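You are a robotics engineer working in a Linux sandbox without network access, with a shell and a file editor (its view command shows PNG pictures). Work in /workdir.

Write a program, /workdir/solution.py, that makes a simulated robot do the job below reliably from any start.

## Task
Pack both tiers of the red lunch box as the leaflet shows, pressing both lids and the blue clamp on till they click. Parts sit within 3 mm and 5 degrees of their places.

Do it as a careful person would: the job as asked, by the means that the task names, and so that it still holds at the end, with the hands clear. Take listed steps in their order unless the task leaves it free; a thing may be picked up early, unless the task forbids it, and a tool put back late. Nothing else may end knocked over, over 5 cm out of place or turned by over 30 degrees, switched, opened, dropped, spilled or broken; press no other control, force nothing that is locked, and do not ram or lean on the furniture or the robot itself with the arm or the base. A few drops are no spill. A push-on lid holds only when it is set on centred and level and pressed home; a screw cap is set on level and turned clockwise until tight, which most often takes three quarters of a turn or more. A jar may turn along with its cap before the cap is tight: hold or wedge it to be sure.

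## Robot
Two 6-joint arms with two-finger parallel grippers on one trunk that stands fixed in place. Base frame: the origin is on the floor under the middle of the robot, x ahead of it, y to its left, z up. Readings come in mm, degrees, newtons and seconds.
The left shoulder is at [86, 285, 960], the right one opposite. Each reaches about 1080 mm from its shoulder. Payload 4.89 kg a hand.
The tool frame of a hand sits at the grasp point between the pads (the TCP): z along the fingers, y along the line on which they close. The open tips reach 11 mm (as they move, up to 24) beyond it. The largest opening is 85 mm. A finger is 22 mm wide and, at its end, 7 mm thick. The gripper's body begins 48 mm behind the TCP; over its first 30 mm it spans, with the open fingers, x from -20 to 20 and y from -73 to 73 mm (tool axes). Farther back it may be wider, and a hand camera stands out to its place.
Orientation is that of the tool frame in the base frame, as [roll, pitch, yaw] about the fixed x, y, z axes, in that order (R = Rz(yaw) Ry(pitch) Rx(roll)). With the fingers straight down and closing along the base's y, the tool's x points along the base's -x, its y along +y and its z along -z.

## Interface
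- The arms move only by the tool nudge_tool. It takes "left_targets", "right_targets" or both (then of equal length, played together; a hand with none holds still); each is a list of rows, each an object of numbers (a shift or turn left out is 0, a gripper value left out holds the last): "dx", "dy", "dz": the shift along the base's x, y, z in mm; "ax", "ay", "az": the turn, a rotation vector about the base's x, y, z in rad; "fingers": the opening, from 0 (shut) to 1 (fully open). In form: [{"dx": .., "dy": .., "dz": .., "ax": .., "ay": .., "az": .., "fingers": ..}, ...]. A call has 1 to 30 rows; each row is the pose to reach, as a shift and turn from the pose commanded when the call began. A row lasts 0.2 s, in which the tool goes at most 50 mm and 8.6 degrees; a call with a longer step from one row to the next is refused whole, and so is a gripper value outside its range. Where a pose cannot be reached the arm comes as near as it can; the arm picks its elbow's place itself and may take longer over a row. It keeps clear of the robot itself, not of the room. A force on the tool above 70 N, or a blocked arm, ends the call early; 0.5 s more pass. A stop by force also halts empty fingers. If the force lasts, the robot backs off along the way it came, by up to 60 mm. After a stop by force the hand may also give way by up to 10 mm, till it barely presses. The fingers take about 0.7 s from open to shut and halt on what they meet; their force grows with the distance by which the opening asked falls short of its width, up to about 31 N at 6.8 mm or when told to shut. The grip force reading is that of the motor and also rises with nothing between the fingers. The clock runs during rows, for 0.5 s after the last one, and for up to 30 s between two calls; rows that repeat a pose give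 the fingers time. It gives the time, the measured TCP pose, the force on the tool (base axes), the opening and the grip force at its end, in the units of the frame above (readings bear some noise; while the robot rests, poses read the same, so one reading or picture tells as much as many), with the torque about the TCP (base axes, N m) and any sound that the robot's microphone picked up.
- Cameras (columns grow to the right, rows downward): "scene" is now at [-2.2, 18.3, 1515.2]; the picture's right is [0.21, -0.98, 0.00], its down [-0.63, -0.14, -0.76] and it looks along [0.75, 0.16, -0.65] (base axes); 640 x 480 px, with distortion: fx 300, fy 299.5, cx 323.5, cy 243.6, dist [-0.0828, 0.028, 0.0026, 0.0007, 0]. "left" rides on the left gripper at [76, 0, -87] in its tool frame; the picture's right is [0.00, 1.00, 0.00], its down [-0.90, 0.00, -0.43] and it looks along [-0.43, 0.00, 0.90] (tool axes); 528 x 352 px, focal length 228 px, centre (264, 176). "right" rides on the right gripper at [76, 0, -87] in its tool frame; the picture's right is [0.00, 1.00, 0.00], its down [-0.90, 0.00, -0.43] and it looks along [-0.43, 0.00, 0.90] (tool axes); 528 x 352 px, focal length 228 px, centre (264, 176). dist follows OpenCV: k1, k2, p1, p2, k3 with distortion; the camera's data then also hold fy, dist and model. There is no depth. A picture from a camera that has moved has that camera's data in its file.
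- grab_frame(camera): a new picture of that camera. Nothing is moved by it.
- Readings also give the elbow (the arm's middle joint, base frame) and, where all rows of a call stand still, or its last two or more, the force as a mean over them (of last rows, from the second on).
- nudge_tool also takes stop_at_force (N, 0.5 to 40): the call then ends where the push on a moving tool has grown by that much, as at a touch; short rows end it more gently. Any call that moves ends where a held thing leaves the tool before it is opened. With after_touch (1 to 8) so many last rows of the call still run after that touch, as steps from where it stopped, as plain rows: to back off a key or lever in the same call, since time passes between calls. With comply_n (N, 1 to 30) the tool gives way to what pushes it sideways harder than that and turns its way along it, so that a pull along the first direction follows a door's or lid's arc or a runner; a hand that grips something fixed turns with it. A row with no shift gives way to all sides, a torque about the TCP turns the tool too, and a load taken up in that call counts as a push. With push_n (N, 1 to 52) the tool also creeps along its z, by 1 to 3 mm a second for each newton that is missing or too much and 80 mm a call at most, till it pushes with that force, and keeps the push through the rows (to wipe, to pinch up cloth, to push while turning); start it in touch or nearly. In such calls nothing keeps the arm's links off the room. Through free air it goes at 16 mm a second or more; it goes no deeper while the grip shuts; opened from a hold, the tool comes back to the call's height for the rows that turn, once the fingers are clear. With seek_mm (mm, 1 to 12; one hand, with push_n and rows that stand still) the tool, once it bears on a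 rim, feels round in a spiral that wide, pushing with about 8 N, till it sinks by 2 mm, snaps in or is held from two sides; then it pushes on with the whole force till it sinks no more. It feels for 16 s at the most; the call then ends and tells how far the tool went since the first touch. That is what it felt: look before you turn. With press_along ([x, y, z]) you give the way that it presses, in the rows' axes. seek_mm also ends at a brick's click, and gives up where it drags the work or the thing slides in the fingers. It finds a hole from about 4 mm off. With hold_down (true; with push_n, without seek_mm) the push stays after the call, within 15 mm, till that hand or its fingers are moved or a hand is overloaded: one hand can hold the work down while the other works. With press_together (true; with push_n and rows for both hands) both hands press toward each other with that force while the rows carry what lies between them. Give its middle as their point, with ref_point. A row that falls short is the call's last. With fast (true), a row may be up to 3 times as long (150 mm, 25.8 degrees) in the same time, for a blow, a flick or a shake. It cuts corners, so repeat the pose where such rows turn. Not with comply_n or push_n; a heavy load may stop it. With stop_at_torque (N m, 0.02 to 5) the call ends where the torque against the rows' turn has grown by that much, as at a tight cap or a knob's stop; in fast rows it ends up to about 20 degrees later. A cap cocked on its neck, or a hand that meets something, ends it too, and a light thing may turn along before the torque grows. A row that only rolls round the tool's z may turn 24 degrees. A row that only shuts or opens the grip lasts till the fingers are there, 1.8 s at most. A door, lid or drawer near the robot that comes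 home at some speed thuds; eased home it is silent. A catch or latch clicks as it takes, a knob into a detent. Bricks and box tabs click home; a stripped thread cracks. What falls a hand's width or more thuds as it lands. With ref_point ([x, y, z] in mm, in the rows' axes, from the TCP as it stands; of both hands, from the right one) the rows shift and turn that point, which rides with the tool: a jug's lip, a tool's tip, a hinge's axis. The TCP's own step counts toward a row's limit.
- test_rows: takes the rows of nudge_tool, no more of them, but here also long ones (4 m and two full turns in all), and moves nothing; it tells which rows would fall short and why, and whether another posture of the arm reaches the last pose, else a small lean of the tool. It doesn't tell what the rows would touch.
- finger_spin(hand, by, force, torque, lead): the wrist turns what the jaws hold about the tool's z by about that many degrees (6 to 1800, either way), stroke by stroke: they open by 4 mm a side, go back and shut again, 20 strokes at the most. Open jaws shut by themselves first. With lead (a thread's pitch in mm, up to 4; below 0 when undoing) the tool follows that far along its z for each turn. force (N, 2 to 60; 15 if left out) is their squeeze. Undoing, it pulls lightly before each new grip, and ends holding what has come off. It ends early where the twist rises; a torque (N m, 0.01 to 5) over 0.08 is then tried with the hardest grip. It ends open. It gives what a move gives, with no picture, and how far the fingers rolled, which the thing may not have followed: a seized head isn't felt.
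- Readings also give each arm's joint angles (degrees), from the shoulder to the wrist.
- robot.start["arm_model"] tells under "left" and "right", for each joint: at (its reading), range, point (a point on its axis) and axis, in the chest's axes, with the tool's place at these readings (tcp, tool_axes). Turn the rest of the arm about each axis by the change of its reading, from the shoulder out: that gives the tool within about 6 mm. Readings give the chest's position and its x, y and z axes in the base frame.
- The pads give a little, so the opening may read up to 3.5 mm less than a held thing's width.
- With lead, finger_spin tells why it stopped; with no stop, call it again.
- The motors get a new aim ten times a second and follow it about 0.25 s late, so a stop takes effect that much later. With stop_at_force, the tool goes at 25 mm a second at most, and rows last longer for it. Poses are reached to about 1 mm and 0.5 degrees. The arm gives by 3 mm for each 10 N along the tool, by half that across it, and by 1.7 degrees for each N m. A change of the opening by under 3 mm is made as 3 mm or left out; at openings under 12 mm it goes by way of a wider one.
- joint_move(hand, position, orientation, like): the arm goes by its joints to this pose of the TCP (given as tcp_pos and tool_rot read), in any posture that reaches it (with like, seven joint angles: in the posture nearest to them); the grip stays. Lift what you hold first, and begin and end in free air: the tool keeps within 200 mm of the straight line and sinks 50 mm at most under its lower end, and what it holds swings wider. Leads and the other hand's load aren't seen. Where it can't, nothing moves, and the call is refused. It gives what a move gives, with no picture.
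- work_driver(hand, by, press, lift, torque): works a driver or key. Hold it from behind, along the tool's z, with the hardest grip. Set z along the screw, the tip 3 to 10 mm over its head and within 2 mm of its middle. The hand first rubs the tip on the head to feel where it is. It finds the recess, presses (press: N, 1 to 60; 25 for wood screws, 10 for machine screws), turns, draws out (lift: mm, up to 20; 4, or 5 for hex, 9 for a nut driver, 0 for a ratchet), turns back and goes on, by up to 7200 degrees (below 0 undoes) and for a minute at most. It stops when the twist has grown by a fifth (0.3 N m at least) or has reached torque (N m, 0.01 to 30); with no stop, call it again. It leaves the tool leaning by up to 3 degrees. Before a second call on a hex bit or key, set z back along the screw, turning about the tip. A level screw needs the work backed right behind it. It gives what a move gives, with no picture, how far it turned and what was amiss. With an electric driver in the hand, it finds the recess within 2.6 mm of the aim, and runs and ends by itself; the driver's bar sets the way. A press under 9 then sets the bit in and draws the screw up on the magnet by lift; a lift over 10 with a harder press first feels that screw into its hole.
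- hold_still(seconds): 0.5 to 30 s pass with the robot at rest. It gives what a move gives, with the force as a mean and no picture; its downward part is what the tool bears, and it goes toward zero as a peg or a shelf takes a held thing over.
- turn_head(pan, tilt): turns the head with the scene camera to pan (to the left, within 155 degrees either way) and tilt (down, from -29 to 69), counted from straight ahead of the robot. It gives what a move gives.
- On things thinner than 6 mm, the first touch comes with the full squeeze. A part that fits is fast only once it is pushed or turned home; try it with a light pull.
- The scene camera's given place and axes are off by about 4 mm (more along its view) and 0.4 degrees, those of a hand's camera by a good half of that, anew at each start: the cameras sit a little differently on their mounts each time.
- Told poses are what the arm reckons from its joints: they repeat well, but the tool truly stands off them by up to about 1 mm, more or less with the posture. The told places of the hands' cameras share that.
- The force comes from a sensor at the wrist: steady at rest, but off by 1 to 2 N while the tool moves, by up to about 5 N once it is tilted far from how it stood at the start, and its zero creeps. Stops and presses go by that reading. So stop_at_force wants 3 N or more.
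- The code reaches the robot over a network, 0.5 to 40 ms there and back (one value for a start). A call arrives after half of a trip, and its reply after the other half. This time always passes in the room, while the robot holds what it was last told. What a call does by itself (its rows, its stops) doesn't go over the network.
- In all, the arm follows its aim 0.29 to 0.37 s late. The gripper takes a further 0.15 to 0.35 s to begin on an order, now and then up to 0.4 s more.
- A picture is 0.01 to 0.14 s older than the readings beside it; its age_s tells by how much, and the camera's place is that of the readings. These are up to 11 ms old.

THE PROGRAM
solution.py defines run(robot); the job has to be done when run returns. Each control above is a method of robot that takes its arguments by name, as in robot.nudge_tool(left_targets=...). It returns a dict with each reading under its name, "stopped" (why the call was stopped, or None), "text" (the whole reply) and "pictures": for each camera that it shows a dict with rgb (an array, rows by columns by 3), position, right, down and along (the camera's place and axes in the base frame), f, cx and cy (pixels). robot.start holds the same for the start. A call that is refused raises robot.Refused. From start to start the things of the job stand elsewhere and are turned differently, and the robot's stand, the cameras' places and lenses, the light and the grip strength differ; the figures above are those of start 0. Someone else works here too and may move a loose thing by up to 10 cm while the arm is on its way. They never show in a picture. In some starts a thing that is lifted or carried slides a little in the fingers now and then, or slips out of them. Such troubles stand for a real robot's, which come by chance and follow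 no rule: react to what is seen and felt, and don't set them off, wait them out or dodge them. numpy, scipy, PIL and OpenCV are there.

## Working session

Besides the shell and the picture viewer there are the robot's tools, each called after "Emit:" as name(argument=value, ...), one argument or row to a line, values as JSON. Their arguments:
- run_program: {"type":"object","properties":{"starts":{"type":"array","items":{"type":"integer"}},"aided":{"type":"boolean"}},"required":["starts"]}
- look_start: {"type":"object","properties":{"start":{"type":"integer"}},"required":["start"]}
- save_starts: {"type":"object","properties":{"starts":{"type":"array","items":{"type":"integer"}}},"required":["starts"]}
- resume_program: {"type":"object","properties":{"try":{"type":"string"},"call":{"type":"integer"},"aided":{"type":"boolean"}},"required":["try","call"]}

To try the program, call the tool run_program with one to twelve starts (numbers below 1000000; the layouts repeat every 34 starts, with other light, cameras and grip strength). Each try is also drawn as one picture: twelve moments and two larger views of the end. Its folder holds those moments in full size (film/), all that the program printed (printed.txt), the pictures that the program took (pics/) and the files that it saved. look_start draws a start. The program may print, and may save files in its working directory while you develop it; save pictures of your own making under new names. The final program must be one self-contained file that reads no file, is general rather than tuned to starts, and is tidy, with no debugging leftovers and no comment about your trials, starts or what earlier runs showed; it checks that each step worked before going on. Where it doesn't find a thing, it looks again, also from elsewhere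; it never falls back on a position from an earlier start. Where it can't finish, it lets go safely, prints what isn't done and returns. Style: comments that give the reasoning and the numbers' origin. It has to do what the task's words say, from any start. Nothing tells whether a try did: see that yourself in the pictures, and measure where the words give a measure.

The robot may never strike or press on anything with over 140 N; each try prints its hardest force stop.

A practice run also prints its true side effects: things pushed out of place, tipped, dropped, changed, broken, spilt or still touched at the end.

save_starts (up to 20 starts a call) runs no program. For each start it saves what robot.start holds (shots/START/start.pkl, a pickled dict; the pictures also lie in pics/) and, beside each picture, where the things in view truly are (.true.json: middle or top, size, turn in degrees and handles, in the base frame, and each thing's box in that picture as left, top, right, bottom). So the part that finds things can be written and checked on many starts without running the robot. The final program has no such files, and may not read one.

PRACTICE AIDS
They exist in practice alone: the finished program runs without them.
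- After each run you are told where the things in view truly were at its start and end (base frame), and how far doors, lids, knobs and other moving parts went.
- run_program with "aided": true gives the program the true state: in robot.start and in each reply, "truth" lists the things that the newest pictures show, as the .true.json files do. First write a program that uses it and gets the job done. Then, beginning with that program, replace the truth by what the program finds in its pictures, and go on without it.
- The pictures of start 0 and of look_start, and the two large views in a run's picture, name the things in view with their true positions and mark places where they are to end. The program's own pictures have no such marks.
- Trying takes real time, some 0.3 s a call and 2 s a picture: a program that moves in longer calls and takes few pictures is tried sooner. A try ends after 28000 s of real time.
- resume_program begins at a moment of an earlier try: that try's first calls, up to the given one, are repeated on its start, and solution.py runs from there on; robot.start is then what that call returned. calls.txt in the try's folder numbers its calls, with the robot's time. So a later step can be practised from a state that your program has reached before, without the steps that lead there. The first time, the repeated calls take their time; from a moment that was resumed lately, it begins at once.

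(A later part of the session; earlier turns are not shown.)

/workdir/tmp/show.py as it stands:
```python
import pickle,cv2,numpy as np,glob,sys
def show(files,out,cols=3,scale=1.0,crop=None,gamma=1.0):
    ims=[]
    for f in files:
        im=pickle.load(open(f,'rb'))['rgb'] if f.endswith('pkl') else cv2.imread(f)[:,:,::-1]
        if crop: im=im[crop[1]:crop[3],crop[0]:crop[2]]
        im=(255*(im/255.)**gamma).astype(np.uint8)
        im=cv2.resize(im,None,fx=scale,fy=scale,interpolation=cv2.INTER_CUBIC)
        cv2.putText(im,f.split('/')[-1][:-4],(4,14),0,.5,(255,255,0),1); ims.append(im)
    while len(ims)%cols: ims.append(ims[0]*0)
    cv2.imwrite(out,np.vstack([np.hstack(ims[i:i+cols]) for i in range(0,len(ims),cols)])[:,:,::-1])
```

Emit:
run_program(
  starts=[34,35,36,37,38,39,40,41,42,43,44,45],
  aided=true,
)

```text
start 34: the program ran to its end; ended at 167 s after 141 calls; force stops 0; side effects: none; picture: runs/008_start34/film.png
truly, at the start (base frame, mm): lunch box middle [755.0, 228.0, 753.0], turned -175.0 degrees; box divider middle [579.0, 204.0, 747.0], turned -176.0 degrees; side dish tier middle [723.0, 380.0, 753.0], turned -1.0 degrees; rice roll middle [730.0, -286.0, 745.0], turned -9.0 degrees; rice roll middle [951.0, 115.0, 745.0], turned 38.0 degrees; rice roll middle [885.0, -261.0, 745.0], turned 135.0 degrees; sesame toast finger middle [689.0, 107.0, 746.0], turned 60.0 degrees; sesame toast finger middle [732.0, -66.0, 752.0], turned -127.0 degrees; salad cup middle [916.0, 242.0, 743.0], turned -135.0 degrees; stew cup middle [675.0, 9.0, 755.0], turned -78.0 degrees; omelette slice middle [880.0, 139.0, 740.0], turned 11.0 degrees; omelette slice middle [587.0, -143.0, 742.0], turned 82.0 degrees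; small sausage middle [854.0, -108.0, 751.0], turned 169.0 degrees; small sausage middle [987.0, -218.0, 739.0], turned 43.0 degrees; cherry tomato middle [593.0, -211.0, 741.0], turned -22.0 degrees; cherry tomato middle [710.0, -169.0, 753.0], turned -171.0 degrees
truly, at the end (base frame, mm): lunch box middle [755.0, 228.0, 753.0], turned -175.0 degrees; box divider middle [579.0, 204.0, 747.0], turned -176.0 degrees; side dish tier middle [723.0, 380.0, 753.0], turned -1.0 degrees; rice roll middle [730.0, -286.0, 745.0], turned -9.0 degrees; rice roll middle [951.0, 115.0, 745.0], turned 38.0 degrees; rice roll middle [827.0, -281.0, 745.0], turned 134.0 degrees; sesame toast finger middle [689.0, 107.0, 746.0], turned 60.0 degrees; sesame toast finger middle [732.0, -66.0, 752.0], turned -127.0 degrees; salad cup middle [916.0, 242.0, 743.0], turned -135.0 degrees; stew cup middle [675.0, 9.0, 755.0], turned -78.0 degrees; omelette slice middle [880.0, 139.0, 740.0], turned 11.0 degrees; omelette slice middle [587.0, -143.0, 742.0], turned 82.0 degrees; small sausage middle [854.0, -108.0, 751.0], turned 169.0 degrees; small sausage middle [987.0, -218.0, 739.0], turned 43.0 degrees; cherry tomato middle [593.0, -211.0, 741.0], turned -22.0 degrees; cherry tomato middle [710.0, -169.0, 753.0], turned -171.0 degrees

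start 35: the program ran to its end; ended at 117 s after 105 calls; force stops 0; side effects: none; picture: runs/008_start35/film.png
truly, at the start (base frame, mm): lunch box middle [776.0, 144.0, 753.0], turned -94.0 degrees; box divider middle [657.0, 274.0, 747.0], turned 19.0 degrees; side dish tier middle [801.0, 335.0, 753.0], turned -4.0 degrees; rice roll middle [653.0, 72.0, 745.0], turned -70.0 degrees; rice roll middle [843.0, -230.0, 757.0], turned -137.0 degrees; rice roll middle [680.0, -23.0, 757.0], turned -58.0 degrees; sesame toast finger middle [640.0, -354.0, 740.0], turned 114.0 degrees; sesame toast finger middle [719.0, -363.0, 740.0], turned -26.0 degrees; salad cup middle [719.0, -150.0, 755.0], turned -2.0 degrees; stew cup middle [812.0, 2.0, 755.0], turned -17.0 degrees; omelette slice middle [689.0, -238.0, 754.0], turned -42.0 degrees; omelette slice middle [968.0, 200.0, 742.0], turned 3.0 degrees; small sausage middle [919.0, 108.0, 739.0], turned 143.0 degrees; small sausage middle [831.0, -348.0, 739.0], turned 135.0 degrees; cherry tomato middle [868.0, 42.0, 741.0], turned 83.0 degrees; cherry tomato middle [680.0, -354.0, 741.0], turned 180.0 degrees
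truly, at the end (base frame, mm): lunch box middle [776.0, 144.0, 753.0], turned -94.0 degrees; box divider middle [657.0, 274.0, 747.0], turned 19.0 degrees; side dish tier middle [801.0, 335.0, 753.0], turned -4.0 degrees; rice roll middle [653.0, 72.0, 745.0], turned -70.0 degrees; rice roll middle [843.0, -230.0, 757.0], turned -137.0 degrees; rice roll middle [680.0, -23.0, 757.0], turned -58.0 degrees; sesame toast finger middle [640.0, -354.0, 740.0], turned 114.0 degrees; sesame toast finger middle [719.0, -363.0, 740.0], turned -26.0 degrees; salad cup middle [719.0, -150.0, 755.0], turned -2.0 degrees; stew cup middle [812.0, 2.0, 755.0], turned -17.0 degrees; omelette slice middle [689.0, -238.0, 754.0], turned -42.0 degrees; omelette slice middle [968.0, 200.0, 742.0], turned 3.0 degrees; small sausage middle [919.0, 108.0, 739.0], turned 143.0 degrees; small sausage middle [831.0, -348.0, 739.0], turned 135.0 degrees; cherry tomato middle [868.0, 42.0, 741.0], turned 83.0 degrees; cherry tomato middle [680.0, -354.0, 741.0], turned 180.0 degrees

start 36: the program ran to its end; ended at 120 s after 105 calls; force stops 0; side effects: none; picture: runs/008_start36/film.png
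truly, at the start (base frame, mm): lunch box middle [774.0, 193.0, 753.0], turned -95.0 degrees; box divider middle [678.0, 362.0, 747.0], turned 21.0 degrees; side dish tier middle [803.0, 396.0, 753.0], turned 106.0 degrees; rice roll middle [921.0, 187.0, 745.0], turned -88.0 degrees; rice roll middle [799.0, 28.0, 757.0], turned 56.0 degrees; rice roll middle [702.0, -288.0, 745.0], turned -31.0 degrees; sesame toast finger middle [778.0, -300.0, 740.0], turned 108.0 degrees; sesame toast finger middle [630.0, -125.0, 752.0], turned 51.0 degrees; salad cup middle [656.0, 166.0, 743.0], turned -108.0 degrees; stew cup middle [929.0, -152.0, 751.0], turned 129.0 degrees; omelette slice middle [597.0, 97.0, 742.0], turned -9.0 degrees; omelette slice middle [964.0, 268.0, 742.0], turned 86.0 degrees; small sausage middle [905.0, 25.0, 751.0], turned -68.0 degrees; small sausage middle [596.0, -253.0, 739.0], turned 89.0 degrees; cherry tomato middle [595.0, -182.0, 741.0], turned -66.0 degrees; cherry tomato middle [871.0, -225.0, 753.0], turned 82.0 degrees
truly, at the end (base frame, mm): lunch box middle [774.0, 193.0, 753.0], turned -95.0 degrees; box divider middle [678.0, 362.0, 747.0], turned 21.0 degrees; side dish tier middle [803.0, 396.0, 753.0], turned 106.0 degrees; rice roll middle [921.0, 187.0, 745.0], turned -88.0 degrees; rice roll middle [799.0, 28.0, 757.0], turned 56.0 degrees; rice roll middle [702.0, -288.0, 745.0], turned -31.0 degrees; sesame toast finger middle [778.0, -300.0, 740.0], turned 108.0 degrees; sesame toast finger middle [630.0, -125.0, 752.0], turned 51.0 degrees; salad cup middle [656.0, 166.0, 743.0], turned -108.0 degrees; stew cup middle [929.0, -152.0, 751.0], turned 129.0 degrees; omelette slice middle [597.0, 97.0, 742.0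], turned -9.0 degrees; omelette slice middle [964.0, 268.0, 742.0], turned 86.0 degrees; small sausage middle [905.0, 25.0, 751.0], turned -68.0 degrees; small sausage middle [596.0, -253.0, 739.0], turned 89.0 degrees; cherry tomato middle [595.0, -182.0, 741.0], turned -66.0 degrees; cherry tomato middle [871.0, -225.0, 753.0], turned 82.0 degrees

start 37: the program ran to its end; ended at 107 s after 93 calls; force stops 0; side effects: none; picture: runs/008_start37/film.png
truly, at the start (base frame, mm): lunch box middle [815.0, -17.0, 753.0], turned -90.0 degrees; box divider middle [705.0, 67.0, 747.0], turned 172.0 degrees; side dish tier middle [690.0, 208.0, 753.0], turned 3.0 degrees; rice roll middle [965.0, -326.0, 745.0], turned -10.0 degrees; rice roll middle [650.0, -510.0, 745.0], turned 69.0 degrees; rice roll middle [865.0, -177.0, 757.0], turned 164.0 degrees; sesame toast finger middle [622.0, -398.0, 752.0], turned -177.0 degrees; sesame toast finger middle [587.0, -130.0, 740.0], turned -20.0 degrees; salad cup middle [596.0, -28.0, 743.0], turned -144.0 degrees; stew cup middle [847.0, -297.0, 755.0], turned 38.0 degrees; omelette slice middle [657.0, -68.0, 742.0], turned 83.0 degrees; omelette slice middle [960.0, -208.0, 742.0], turned -18.0 degrees; small sausage middle [890.0, -407.0, 751.0], turned -1.0 degrees; small sausage middle [757.0, -299.0, 751.0], turned -29.0 degrees; cherry tomato middle [730.0, -489.0, 741.0], turned -133.0 degrees; cherry tomato middle [810.0, -184.0, 753.0], turned 150.0 degrees
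truly, at the end (base frame, mm): lunch box middle [815.0, -17.0, 753.0], turned -90.0 degrees; box divider middle [705.0, 67.0, 747.0], turned 172.0 degrees; side dish tier middle [690.0, 208.0, 753.0], turned 3.0 degrees; rice roll middle [965.0, -326.0, 745.0], turned -10.0 degrees; rice roll middle [650.0, -510.0, 745.0], turned 69.0 degrees; rice roll middle [865.0, -177.0, 757.0], turned 164.0 degrees; sesame toast finger middle [622.0, -398.0, 752.0], turned -177.0 degrees; sesame toast finger middle [587.0, -130.0, 740.0], turned -20.0 degrees; salad cup middle [596.0, -28.0, 743.0], turned -144.0 degrees; stew cup middle [847.0, -297.0, 755.0], turned 38.0 degrees; omelette slice middle [657.0, -68.0, 742.0], turned 83.0 degrees; omelette slice middle [960.0, -208.0, 742.0], turned -18.0 degrees; small sausage middle [890.0, -407.0, 751.0], turned -1.0 degrees; small sausage middle [757.0, -299.0, 751.0], turned -29.0 degrees; cherry tomato middle [730.0, -489.0, 741.0], turned -133.0 degrees; cherry tomato middle [810.0, -184.0, 753.0], turned 150.0 degrees

start 38: the program ran to its end; ended at 177 s after 153 calls; force stops 0; side effects: none; picture: runs/008_start38/film.png
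truly, at the start (base frame, mm): lunch box middle [756.0, 77.0, 753.0], turned -90.0 degrees; box divider middle [643.0, 266.0, 747.0], turned -33.0 degrees; side dish tier middle [826.0, 297.0, 753.0], turned 12.0 degrees; rice roll middle [590.0, -34.0, 745.0], turned -1.0 degrees; rice roll middle [600.0, -383.0, 745.0], turned 60.0 degrees; rice roll middle [955.0, -256.0, 752.0], turned -89.0 degrees; sesame toast finger middle [742.0, -367.0, 748.0], turned -16.0 degrees; sesame toast finger middle [614.0, -138.0, 746.0], turned -147.0 degrees; salad cup middle [755.0, -176.0, 755.0], turned 102.0 degrees; stew cup middle [807.0, -365.0, 750.0], turned 174.0 degrees; omelette slice middle [590.0, 38.0, 742.0], turned 68.0 degrees; omelette slice middle [666.0, -268.0, 754.0], turned 21.0 degrees; small sausage middle [779.0, -100.0, 751.0], turned 56.0 degrees; small sausage middle [921.0, 122.0, 739.0], turned 9.0 degrees; cherry tomato middle [867.0, 42.0, 741.0], turned -164.0 degrees; cherry tomato middle [920.0, -324.0, 753.0], turned -128.0 degrees
truly, at the end (base frame, mm): lunch box middle [756.0, 77.0, 753.0], turned -90.0 degrees; box divider middle [643.0, 266.0, 747.0], turned -33.0 degrees; side dish tier middle [826.0, 297.0, 753.0], turned 12.0 degrees; rice roll middle [590.0, -34.0, 745.0], turned -1.0 degrees; rice roll middle [600.0, -383.0, 745.0], turned 60.0 degrees; rice roll middle [955.0, -256.0, 752.0], turned -89.0 degrees; sesame toast finger middle [742.0, -367.0, 748.0], turned -16.0 degrees; sesame toast finger middle [614.0, -138.0, 746.0], turned -147.0 degrees; salad cup middle [755.0, -176.0, 755.0], turned 102.0 degrees; stew cup middle [791.0, -432.0, 743.0], turned 174.0 degrees; omelette slice middle [590.0, 38.0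, 742.0], turned 68.0 degrees; omelette slice middle [666.0, -268.0, 754.0], turned 21.0 degrees; small sausage middle [779.0, -100.0, 751.0], turned 56.0 degrees; small sausage middle [921.0, 122.0, 739.0], turned 9.0 degrees; cherry tomato middle [867.0, 42.0, 741.0], turned -164.0 degrees; cherry tomato middle [920.0, -324.0, 753.0], turned -128.0 degrees

start 39: the program ran to its end; ended at 146 s after 129 calls; force stops 0; side effects: none; picture: runs/008_start39/film.png
truly, at the start (base frame, mm): lunch box middle [839.0, 143.0, 753.0], turned 179.0 degrees; box divider middle [620.0, 205.0, 747.0], turned -174.0 degrees; side dish tier middle [783.0, 353.0, 753.0], turned 129.0 degrees; rice roll middle [683.0, 197.0, 745.0], turned -114.0 degrees; rice roll middle [962.0, -221.0, 746.0], turned 24.0 degrees; rice roll middle [720.0, -200.0, 757.0], turned -92.0 degrees; sesame toast finger middle [633.0, 49.0, 745.0], turned -26.0 degrees; sesame toast finger middle [725.0, -322.0, 740.0], turned -67.0 degrees; salad cup middle [882.0, 29.0, 751.0], turned 170.0 degrees; stew cup middle [806.0, -333.0, 743.0], turned 1.0 degrees; omelette slice middle [818.0, -82.0, 754.0], turned 20.0 degrees; omelette slice middle [656.0, -281.0, 754.0], turned 144.0 degrees; small sausage middle [618.0, -203.0, 751.0], turned -147.0 degrees; small sausage middle [842.0, -264.0, 751.0], turned 0.0 degrees; cherry tomato middle [582.0, -288.0, 741.0], turned 37.0 degrees; cherry tomato middle [628.0, -74.0, 753.0], turned 16.0 degrees
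truly, at the end (base frame, mm): lunch box middle [839.0, 143.0, 753.0], turned 179.0 degrees; box divider middle [620.0, 205.0, 747.0], turned -174.0 degrees; side dish tier middle [783.0, 353.0, 753.0], turned 129.0 degrees; rice roll middle [683.0, 197.0, 745.0], turned -114.0 degrees; rice roll middle [962.0, -221.0, 746.0], turned 24.0 degrees; rice roll middle [720.0, -200.0, 757.0], turned -92.0 degrees; sesame toast finger middle [633.0, 49.0, 745.0], turned -26.0 degrees; sesame toast finger middle [725.0, -322.0, 740.0], turned -67.0 degrees; salad cup middle [882.0, 29.0, 751.0], turned 170.0 degrees; stew cup middle [806.0, -333.0, 743.0], turned 1.0 degrees; omelette slice middle [818.0, -82.0, 754.0], turned 20.0 degrees; omelette slice middle [656.0, -281.0, 754.0], turned 144.0 degrees; small sausage middle [618.0, -203.0, 751.0], turned -147.0 degrees; small sausage middle [842.0, -264.0, 751.0], turned 0.0 degrees; cherry tomato middle [582.0, -288.0, 741.0], turned 37.0 degrees; cherry tomato middle [628.0, -74.0, 753.0], turned 16.0 degrees

start 40: the program ran to its end; ended at 155 s after 129 calls; force stops 0; side effects: none; picture: runs/008_start40/film.png
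truly, at the start (base frame, mm): lunch box middle [758.0, 34.0, 753.0], turned -96.0 degrees; box divider middle [759.0, 321.0, 747.0], turned 43.0 degrees; side dish tier middle [771.0, 197.0, 753.0], turned 1.0 degrees; rice roll middle [886.0, 16.0, 745.0], turned -40.0 degrees; rice roll middle [699.0, -316.0, 757.0], turned 107.0 degrees; rice roll middle [868.0, -66.0, 752.0], turned 159.0 degrees; sesame toast finger middle [633.0, -41.0, 740.0], turned -62.0 degrees; sesame toast finger middle [601.0, -408.0, 741.0], turned -149.0 degrees; salad cup middle [646.0, -123.0, 755.0], turned 15.0 degrees; stew cup middle [784.0, -386.0, 755.0], turned -36.0 degrees; omelette slice middle [596.0, -216.0, 742.0], turned 64.0 degrees; omelette slice middle [627.0, 155.0, 742.0], turned 105.0 degrees; small sausage middle [857.0, -442.0, 739.0], turned -29.0 degrees; small sausage middle [970.0, -275.0, 739.0], turned -92.0 degrees; cherry tomato middle [973.0, -123.0, 741.0], turned -72.0 degrees; cherry tomato middle [900.0, -383.0, 753.0], turned -93.0 degrees
truly, at the end (base frame, mm): lunch box middle [758.0, 34.0, 753.0], turned -96.0 degrees; box divider middle [759.0, 321.0, 747.0], turned 43.0 degrees; side dish tier middle [771.0, 197.0, 753.0], turned 1.0 degrees; rice roll middle [886.0, 16.0, 745.0], turned -40.0 degrees; rice roll middle [699.0, -316.0, 757.0], turned 107.0 degrees; rice roll middle [868.0, -66.0, 752.0], turned 159.0 degrees; sesame toast finger middle [633.0, -41.0, 740.0], turned -62.0 degrees; sesame toast finger middle [601.0, -408.0, 741.0], turned -149.0 degrees; salad cup middle [646.0, -123.0, 755.0], turned 15.0 degrees; stew cup middle [784.0, -386.0, 755.0], turned -36.0 degrees; omelette slice middle [596.0, -216.0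, 742.0], turned 64.0 degrees; omelette slice middle [627.0, 155.0, 742.0], turned 105.0 degrees; small sausage middle [857.0, -442.0, 739.0], turned -29.0 degrees; small sausage middle [970.0, -275.0, 739.0], turned -92.0 degrees; cherry tomato middle [973.0, -123.0, 741.0], turned -72.0 degrees; cherry tomato middle [900.0, -383.0, 753.0], turned -93.0 degrees

start 41: the program ran to its end; ended at 158 s after 129 calls; force stops 0; side effects: none; picture: runs/008_start41/film.png
truly, at the start (base frame, mm): lunch box middle [759.0, 107.0, 753.0], turned 105.0 degrees; box divider middle [943.0, 169.0, 747.0], turned 153.0 degrees; side dish tier middle [810.0, 296.0, 753.0], turned -3.0 degrees; rice roll middle [679.0, -109.0, 757.0], turned 95.0 degrees; rice roll middle [595.0, -309.0, 745.0], turned -179.0 degrees; rice roll middle [751.0, -90.0, 757.0], turned -109.0 degrees; sesame toast finger middle [782.0, -214.0, 752.0], turned -55.0 degrees; sesame toast finger middle [762.0, -387.0, 740.0], turned -49.0 degrees; salad cup middle [915.0, -200.0, 755.0], turned 3.0 degrees; stew cup middle [660.0, -343.0, 755.0], turned -16.0 degrees; omelette slice middle [854.0, -242.0, 754.0], turned 109.0 degrees; omelette slice middle [800.0, -6.0, 740.0], turned 12.0 degrees; small sausage middle [831.0, -310.0, 751.0], turned -164.0 degrees; small sausage middle [935.0, -289.0, 746.0], turned -155.0 degrees; cherry tomato middle [593.0, -47.0, 741.0], turned 35.0 degrees; cherry tomato middle [877.0, -382.0, 742.0], turned 109.0 degrees
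truly, at the end (base frame, mm): lunch box middle [759.0, 107.0, 753.0], turned 105.0 degrees; box divider middle [943.0, 169.0, 747.0], turned 153.0 degrees; side dish tier middle [810.0, 296.0, 753.0], turned -3.0 degrees; rice roll middle [679.0, -109.0, 757.0], turned 95.0 degrees; rice roll middle [595.0, -309.0, 745.0], turned -179.0 degrees; rice roll middle [751.0, -90.0, 757.0], turned -109.0 degrees; sesame toast finger middle [782.0, -214.0, 752.0], turned -55.0 degrees; sesame toast finger middle [762.0, -387.0, 740.0], turned -49.0 degrees; salad cup middle [915.0, -200.0, 755.0], turned 3.0 degrees; stew cup middle [660.0, -343.0, 755.0], turned -16.0 degrees; omelette slice middle [854.0, -242.0, 754.0], turned 109.0 degrees; omelette slice middle [800.0, -6.0, 740.0], turned 12.0 degrees; small sausage middle [831.0, -310.0, 751.0], turned -164.0 degrees; small sausage middle [935.0, -289.0, 746.0], turned -155.0 degrees; cherry tomato middle [593.0, -47.0, 741.0], turned 35.0 degrees; cherry tomato middle [877.0, -382.0, 742.0], turned 109.0 degrees

start 42: the program ran to its end; ended at 135 s after 117 calls; force stops 0; side effects: none; picture: runs/008_start42/film.png
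truly, at the start (base frame, mm): lunch box middle [776.0, 193.0, 753.0], turned -69.0 degrees; box divider middle [927.0, 283.0, 747.0], turned -83.0 degrees; side dish tier middle [758.0, 436.0, 753.0], turned -5.0 degrees; rice roll middle [767.0, 28.0, 757.0], turned -106.0 degrees; rice roll middle [619.0, 219.0, 745.0], turned -65.0 degrees; rice roll middle [657.0, -96.0, 757.0], turned -19.0 degrees; sesame toast finger middle [673.0, -300.0, 740.0], turned 83.0 degrees; sesame toast finger middle [612.0, -190.0, 741.0], turned -18.0 degrees; salad cup middle [934.0, -120.0, 755.0], turned 114.0 degrees; stew cup middle [636.0, 100.0, 743.0], turned -173.0 degrees; omelette slice middle [806.0, -33.0, 754.0], turned 166.0 degrees; omelette slice middle [632.0, 309.0, 742.0], turned -46.0 degrees; small sausage middle [936.0, -266.0, 746.0], turned -71.0 degrees; small sausage middle [928.0, -18.0, 751.0], turned 116.0 degrees; cherry tomato middle [840.0, 27.0, 753.0], turned 87.0 degrees; cherry tomato middle [770.0, -182.0, 753.0], turned -34.0 degrees
truly, at the end (base frame, mm): lunch box middle [776.0, 193.0, 753.0], turned -69.0 degrees; box divider middle [927.0, 283.0, 747.0], turned -83.0 degrees; side dish tier middle [758.0, 436.0, 753.0], turned -5.0 degrees; rice roll middle [767.0, 28.0, 757.0], turned -106.0 degrees; rice roll middle [619.0, 219.0, 745.0], turned -65.0 degrees; rice roll middle [657.0, -96.0, 757.0], turned -19.0 degrees; sesame toast finger middle [673.0, -300.0, 740.0], turned 83.0 degrees; sesame toast finger middle [612.0, -190.0, 741.0], turned -18.0 degrees; salad cup middle [934.0, -120.0, 755.0], turned 114.0 degrees; stew cup middle [636.0, 100.0, 743.0], turned -173.0 degrees; omelette slice middle [806.0, -33.0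, 754.0], turned 166.0 degrees; omelette slice middle [632.0, 309.0, 742.0], turned -46.0 degrees; small sausage middle [936.0, -266.0, 746.0], turned -71.0 degrees; small sausage middle [928.0, -18.0, 751.0], turned 116.0 degrees; cherry tomato middle [840.0, 27.0, 753.0], turned 87.0 degrees; cherry tomato middle [770.0, -182.0, 753.0], turned -34.0 degrees

start 43: the program ran to its end; ended at 118 s after 105 calls; force stops 0; side effects: none; picture: runs/008_start43/film.png
truly, at the start (base frame, mm): lunch box middle [786.0, 86.0, 753.0], turned -152.0 degrees; box divider middle [618.0, 160.0, 747.0], turned 31.0 degrees; side dish tier middle [777.0, 267.0, 753.0], turned 6.0 degrees; rice roll middle [830.0, -226.0, 757.0], turned 161.0 degrees; rice roll middle [618.0, -62.0, 757.0], turned 113.0 degrees; rice roll middle [966.0, -59.0, 745.0], turned 75.0 degrees; sesame toast finger middle [685.0, -329.0, 752.0], turned 13.0 degrees; sesame toast finger middle [715.0, -139.0, 752.0], turned -149.0 degrees; salad cup middle [930.0, 187.0, 743.0], turned -165.0 degrees; stew cup middle [787.0, -139.0, 755.0], turned -79.0 degrees; omelette slice middle [607.0, 41.0, 742.0], turned -4.0 degrees; omelette slice middle [624.0, -304.0, 754.0], turned -37.0 degrees; small sausage middle [907.0, -336.0, 751.0], turned -104.0 degrees; small sausage middle [966.0, -135.0, 739.0], turned -56.0 degrees; cherry tomato middle [734.0, -395.0, 741.0], turned -43.0 degrees; cherry tomato middle [642.0, -376.0, 741.0], turned 39.0 degrees
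truly, at the end (base frame, mm): lunch box middle [786.0, 86.0, 753.0], turned -152.0 degrees; box divider middle [618.0, 160.0, 747.0], turned 31.0 degrees; side dish tier middle [777.0, 267.0, 753.0], turned 6.0 degrees; rice roll middle [830.0, -226.0, 757.0], turned 161.0 degrees; rice roll middle [618.0, -62.0, 757.0], turned 113.0 degrees; rice roll middle [966.0, -59.0, 745.0], turned 75.0 degrees; sesame toast finger middle [685.0, -329.0, 752.0], turned 13.0 degrees; sesame toast finger middle [715.0, -139.0, 752.0], turned -149.0 degrees; salad cup middle [930.0, 187.0, 743.0], turned -165.0 degrees; stew cup middle [787.0, -139.0, 755.0], turned -79.0 degrees; omelette slice middle [607.0, 41.0, 742.0], turned -4.0 degrees; omelette slice middle [624.0, -304.0, 754.0], turned -37.0 degrees; small sausage middle [907.0, -336.0, 751.0], turned -104.0 degrees; small sausage middle [966.0, -135.0, 739.0], turned -56.0 degrees; cherry tomato middle [734.0, -395.0, 741.0], turned -43.0 degrees; cherry tomato middle [642.0, -376.0, 741.0], turned 39.0 degrees

start 44: the program ran to its end; ended at 135 s after 117 calls; force stops 0; side effects: none; picture: runs/008_start44/film.png
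truly, at the start (base frame, mm): lunch box middle [775.0, 219.0, 753.0], turned -89.0 degrees; box divider middle [938.0, 173.0, 747.0], turned -107.0 degrees; side dish tier middle [831.0, 389.0, 753.0], turned 1.0 degrees; rice roll middle [963.0, 53.0, 745.0], turned 102.0 degrees; rice roll middle [650.0, -303.0, 745.0], turned -84.0 degrees; rice roll middle [700.0, -112.0, 757.0], turned 156.0 degrees; sesame toast finger middle [663.0, 83.0, 752.0], turned 73.0 degrees; sesame toast finger middle [918.0, -113.0, 747.0], turned -72.0 degrees; salad cup middle [602.0, 179.0, 743.0], turned 101.0 degrees; stew cup middle [782.0, -39.0, 755.0], turned -115.0 degrees; omelette slice middle [634.0, 258.0, 742.0], turned 177.0 degrees; omelette slice middle [775.0, 80.0, 754.0], turned 168.0 degrees; small sausage middle [681.0, 167.0, 739.0], turned 104.0 degrees; small sausage middle [861.0, -260.0, 739.0], turned 136.0 degrees; cherry tomato middle [583.0, 105.0, 741.0], turned -114.0 degrees; cherry tomato middle [885.0, -179.0, 753.0], turned -6.0 degrees
truly, at the end (base frame, mm): lunch box middle [775.0, 219.0, 753.0], turned -89.0 degrees; box divider middle [938.0, 173.0, 747.0], turned -107.0 degrees; side dish tier middle [831.0, 389.0, 753.0], turned 1.0 degrees; rice roll middle [963.0, 53.0, 745.0], turned 102.0 degrees; rice roll middle [650.0, -303.0, 745.0], turned -84.0 degrees; rice roll middle [700.0, -112.0, 757.0], turned 156.0 degrees; sesame toast finger middle [663.0, 83.0, 752.0], turned 73.0 degrees; sesame toast finger middle [918.0, -113.0, 747.0], turned -72.0 degrees; salad cup middle [602.0, 179.0, 743.0], turned 101.0 degrees; stew cup middle [782.0, -39.0, 755.0], turned -115.0 degrees; omelette slice middle [634.0, 258.0,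 742.0], turned 177.0 degrees; omelette slice middle [775.0, 80.0, 754.0], turned 168.0 degrees; small sausage middle [681.0, 167.0, 739.0], turned 104.0 degrees; small sausage middle [861.0, -260.0, 739.0], turned 136.0 degrees; cherry tomato middle [583.0, 105.0, 741.0], turned -114.0 degrees; cherry tomato middle [885.0, -179.0, 753.0], turned -6.0 degrees

start 45: the program ran to its end; ended at 121 s after 105 calls; force stops 0; side effects: none; picture: runs/008_start45/film.png
truly, at the start (base frame, mm): lunch box middle [790.0, 123.0, 753.0], turned 179.0 degrees; box divider middle [636.0, 271.0, 747.0], turned 95.0 degrees; side dish tier middle [804.0, 346.0, 753.0], turned 2.0 degrees; rice roll middle [627.0, -152.0, 757.0], turned -143.0 degrees; rice roll middle [844.0, -174.0, 757.0], turned 147.0 degrees; rice roll middle [620.0, 41.0, 750.0], turned -168.0 degrees; sesame toast finger middle [915.0, -122.0, 752.0], turned -153.0 degrees; sesame toast finger middle [835.0, -345.0, 740.0], turned 41.0 degrees; salad cup middle [925.0, 132.0, 743.0], turned -163.0 degrees; stew cup middle [857.0, -38.0, 755.0], turned 96.0 degrees; omelette slice middle [593.0, 121.0, 742.0], turned 30.0 degrees; omelette slice middle [651.0, -253.0, 754.0], turned 108.0 degrees; small sausage middle [933.0, 30.0, 739.0], turned -98.0 degrees; small sausage middle [604.0, 206.0, 739.0], turned -49.0 degrees; cherry tomato middle [713.0, -328.0, 741.0], turned 146.0 degrees; cherry tomato middle [622.0, -351.0, 741.0], turned 16.0 degrees
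truly, at the end (base frame, mm): lunch box middle [790.0, 123.0, 753.0], turned 179.0 degrees; box divider middle [636.0, 271.0, 747.0], turned 95.0 degrees; side dish tier middle [804.0, 346.0, 753.0], turned 2.0 degrees; rice roll middle [627.0, -152.0, 757.0], turned -143.0 degrees; rice roll middle [844.0, -174.0, 757.0], turned 147.0 degrees; rice roll middle [620.0, 41.0, 750.0], turned -168.0 degrees; sesame toast finger middle [915.0, -122.0, 752.0], turned -153.0 degrees; sesame toast finger middle [835.0, -345.0, 740.0], turned 41.0 degrees; salad cup middle [925.0, 132.0, 743.0], turned -163.0 degrees; stew cup middle [857.0, -38.0, 755.0], turned 96.0 degrees; omelette slice middle [593.0, 121.0, 742.0], turned 30.0 degrees; omelette slice middle [651.0, -253.0, 754.0], turned 108.0 degrees; small sausage middle [933.0, 30.0, 739.0], turned -98.0 degrees; small sausage middle [604.0, 206.0, 739.0], turned -49.0 degrees; cherry tomato middle [713.0, -328.0, 741.0], turned 146.0 degrees; cherry tomato middle [622.0, -351.0, 741.0], turned 16.0 degrees
```

```bash
cd /workdir; ls runs; df -h . | tail -1
```

```text
002_start1
004_start28
005_start28
006_start28
007_start28
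008_start34
008_start35
008_start36
008_start37
008_start38
008_start39
008_start40
008_start41
008_start42
008_start43
008_start44
008_start45
/dev/vda        252G  2.0G   80G   3% /
```

```bash
cd /workdir/tmp; python3 -c "
from show import *
d='../runs/008_start38/'
show([d+f'sv_left_{i}.pkl' for i in range(10)]+[d+f'sv_right_{i}.pkl' for i in range(10)],'a.png',4,.8)
show([f'../runs/008_start{s}/sv_{c}.pkl' for s in range(34,46) for c in ['left_3','right_8']],'b.png',4,.75)
"
```

```text
(no output)
```

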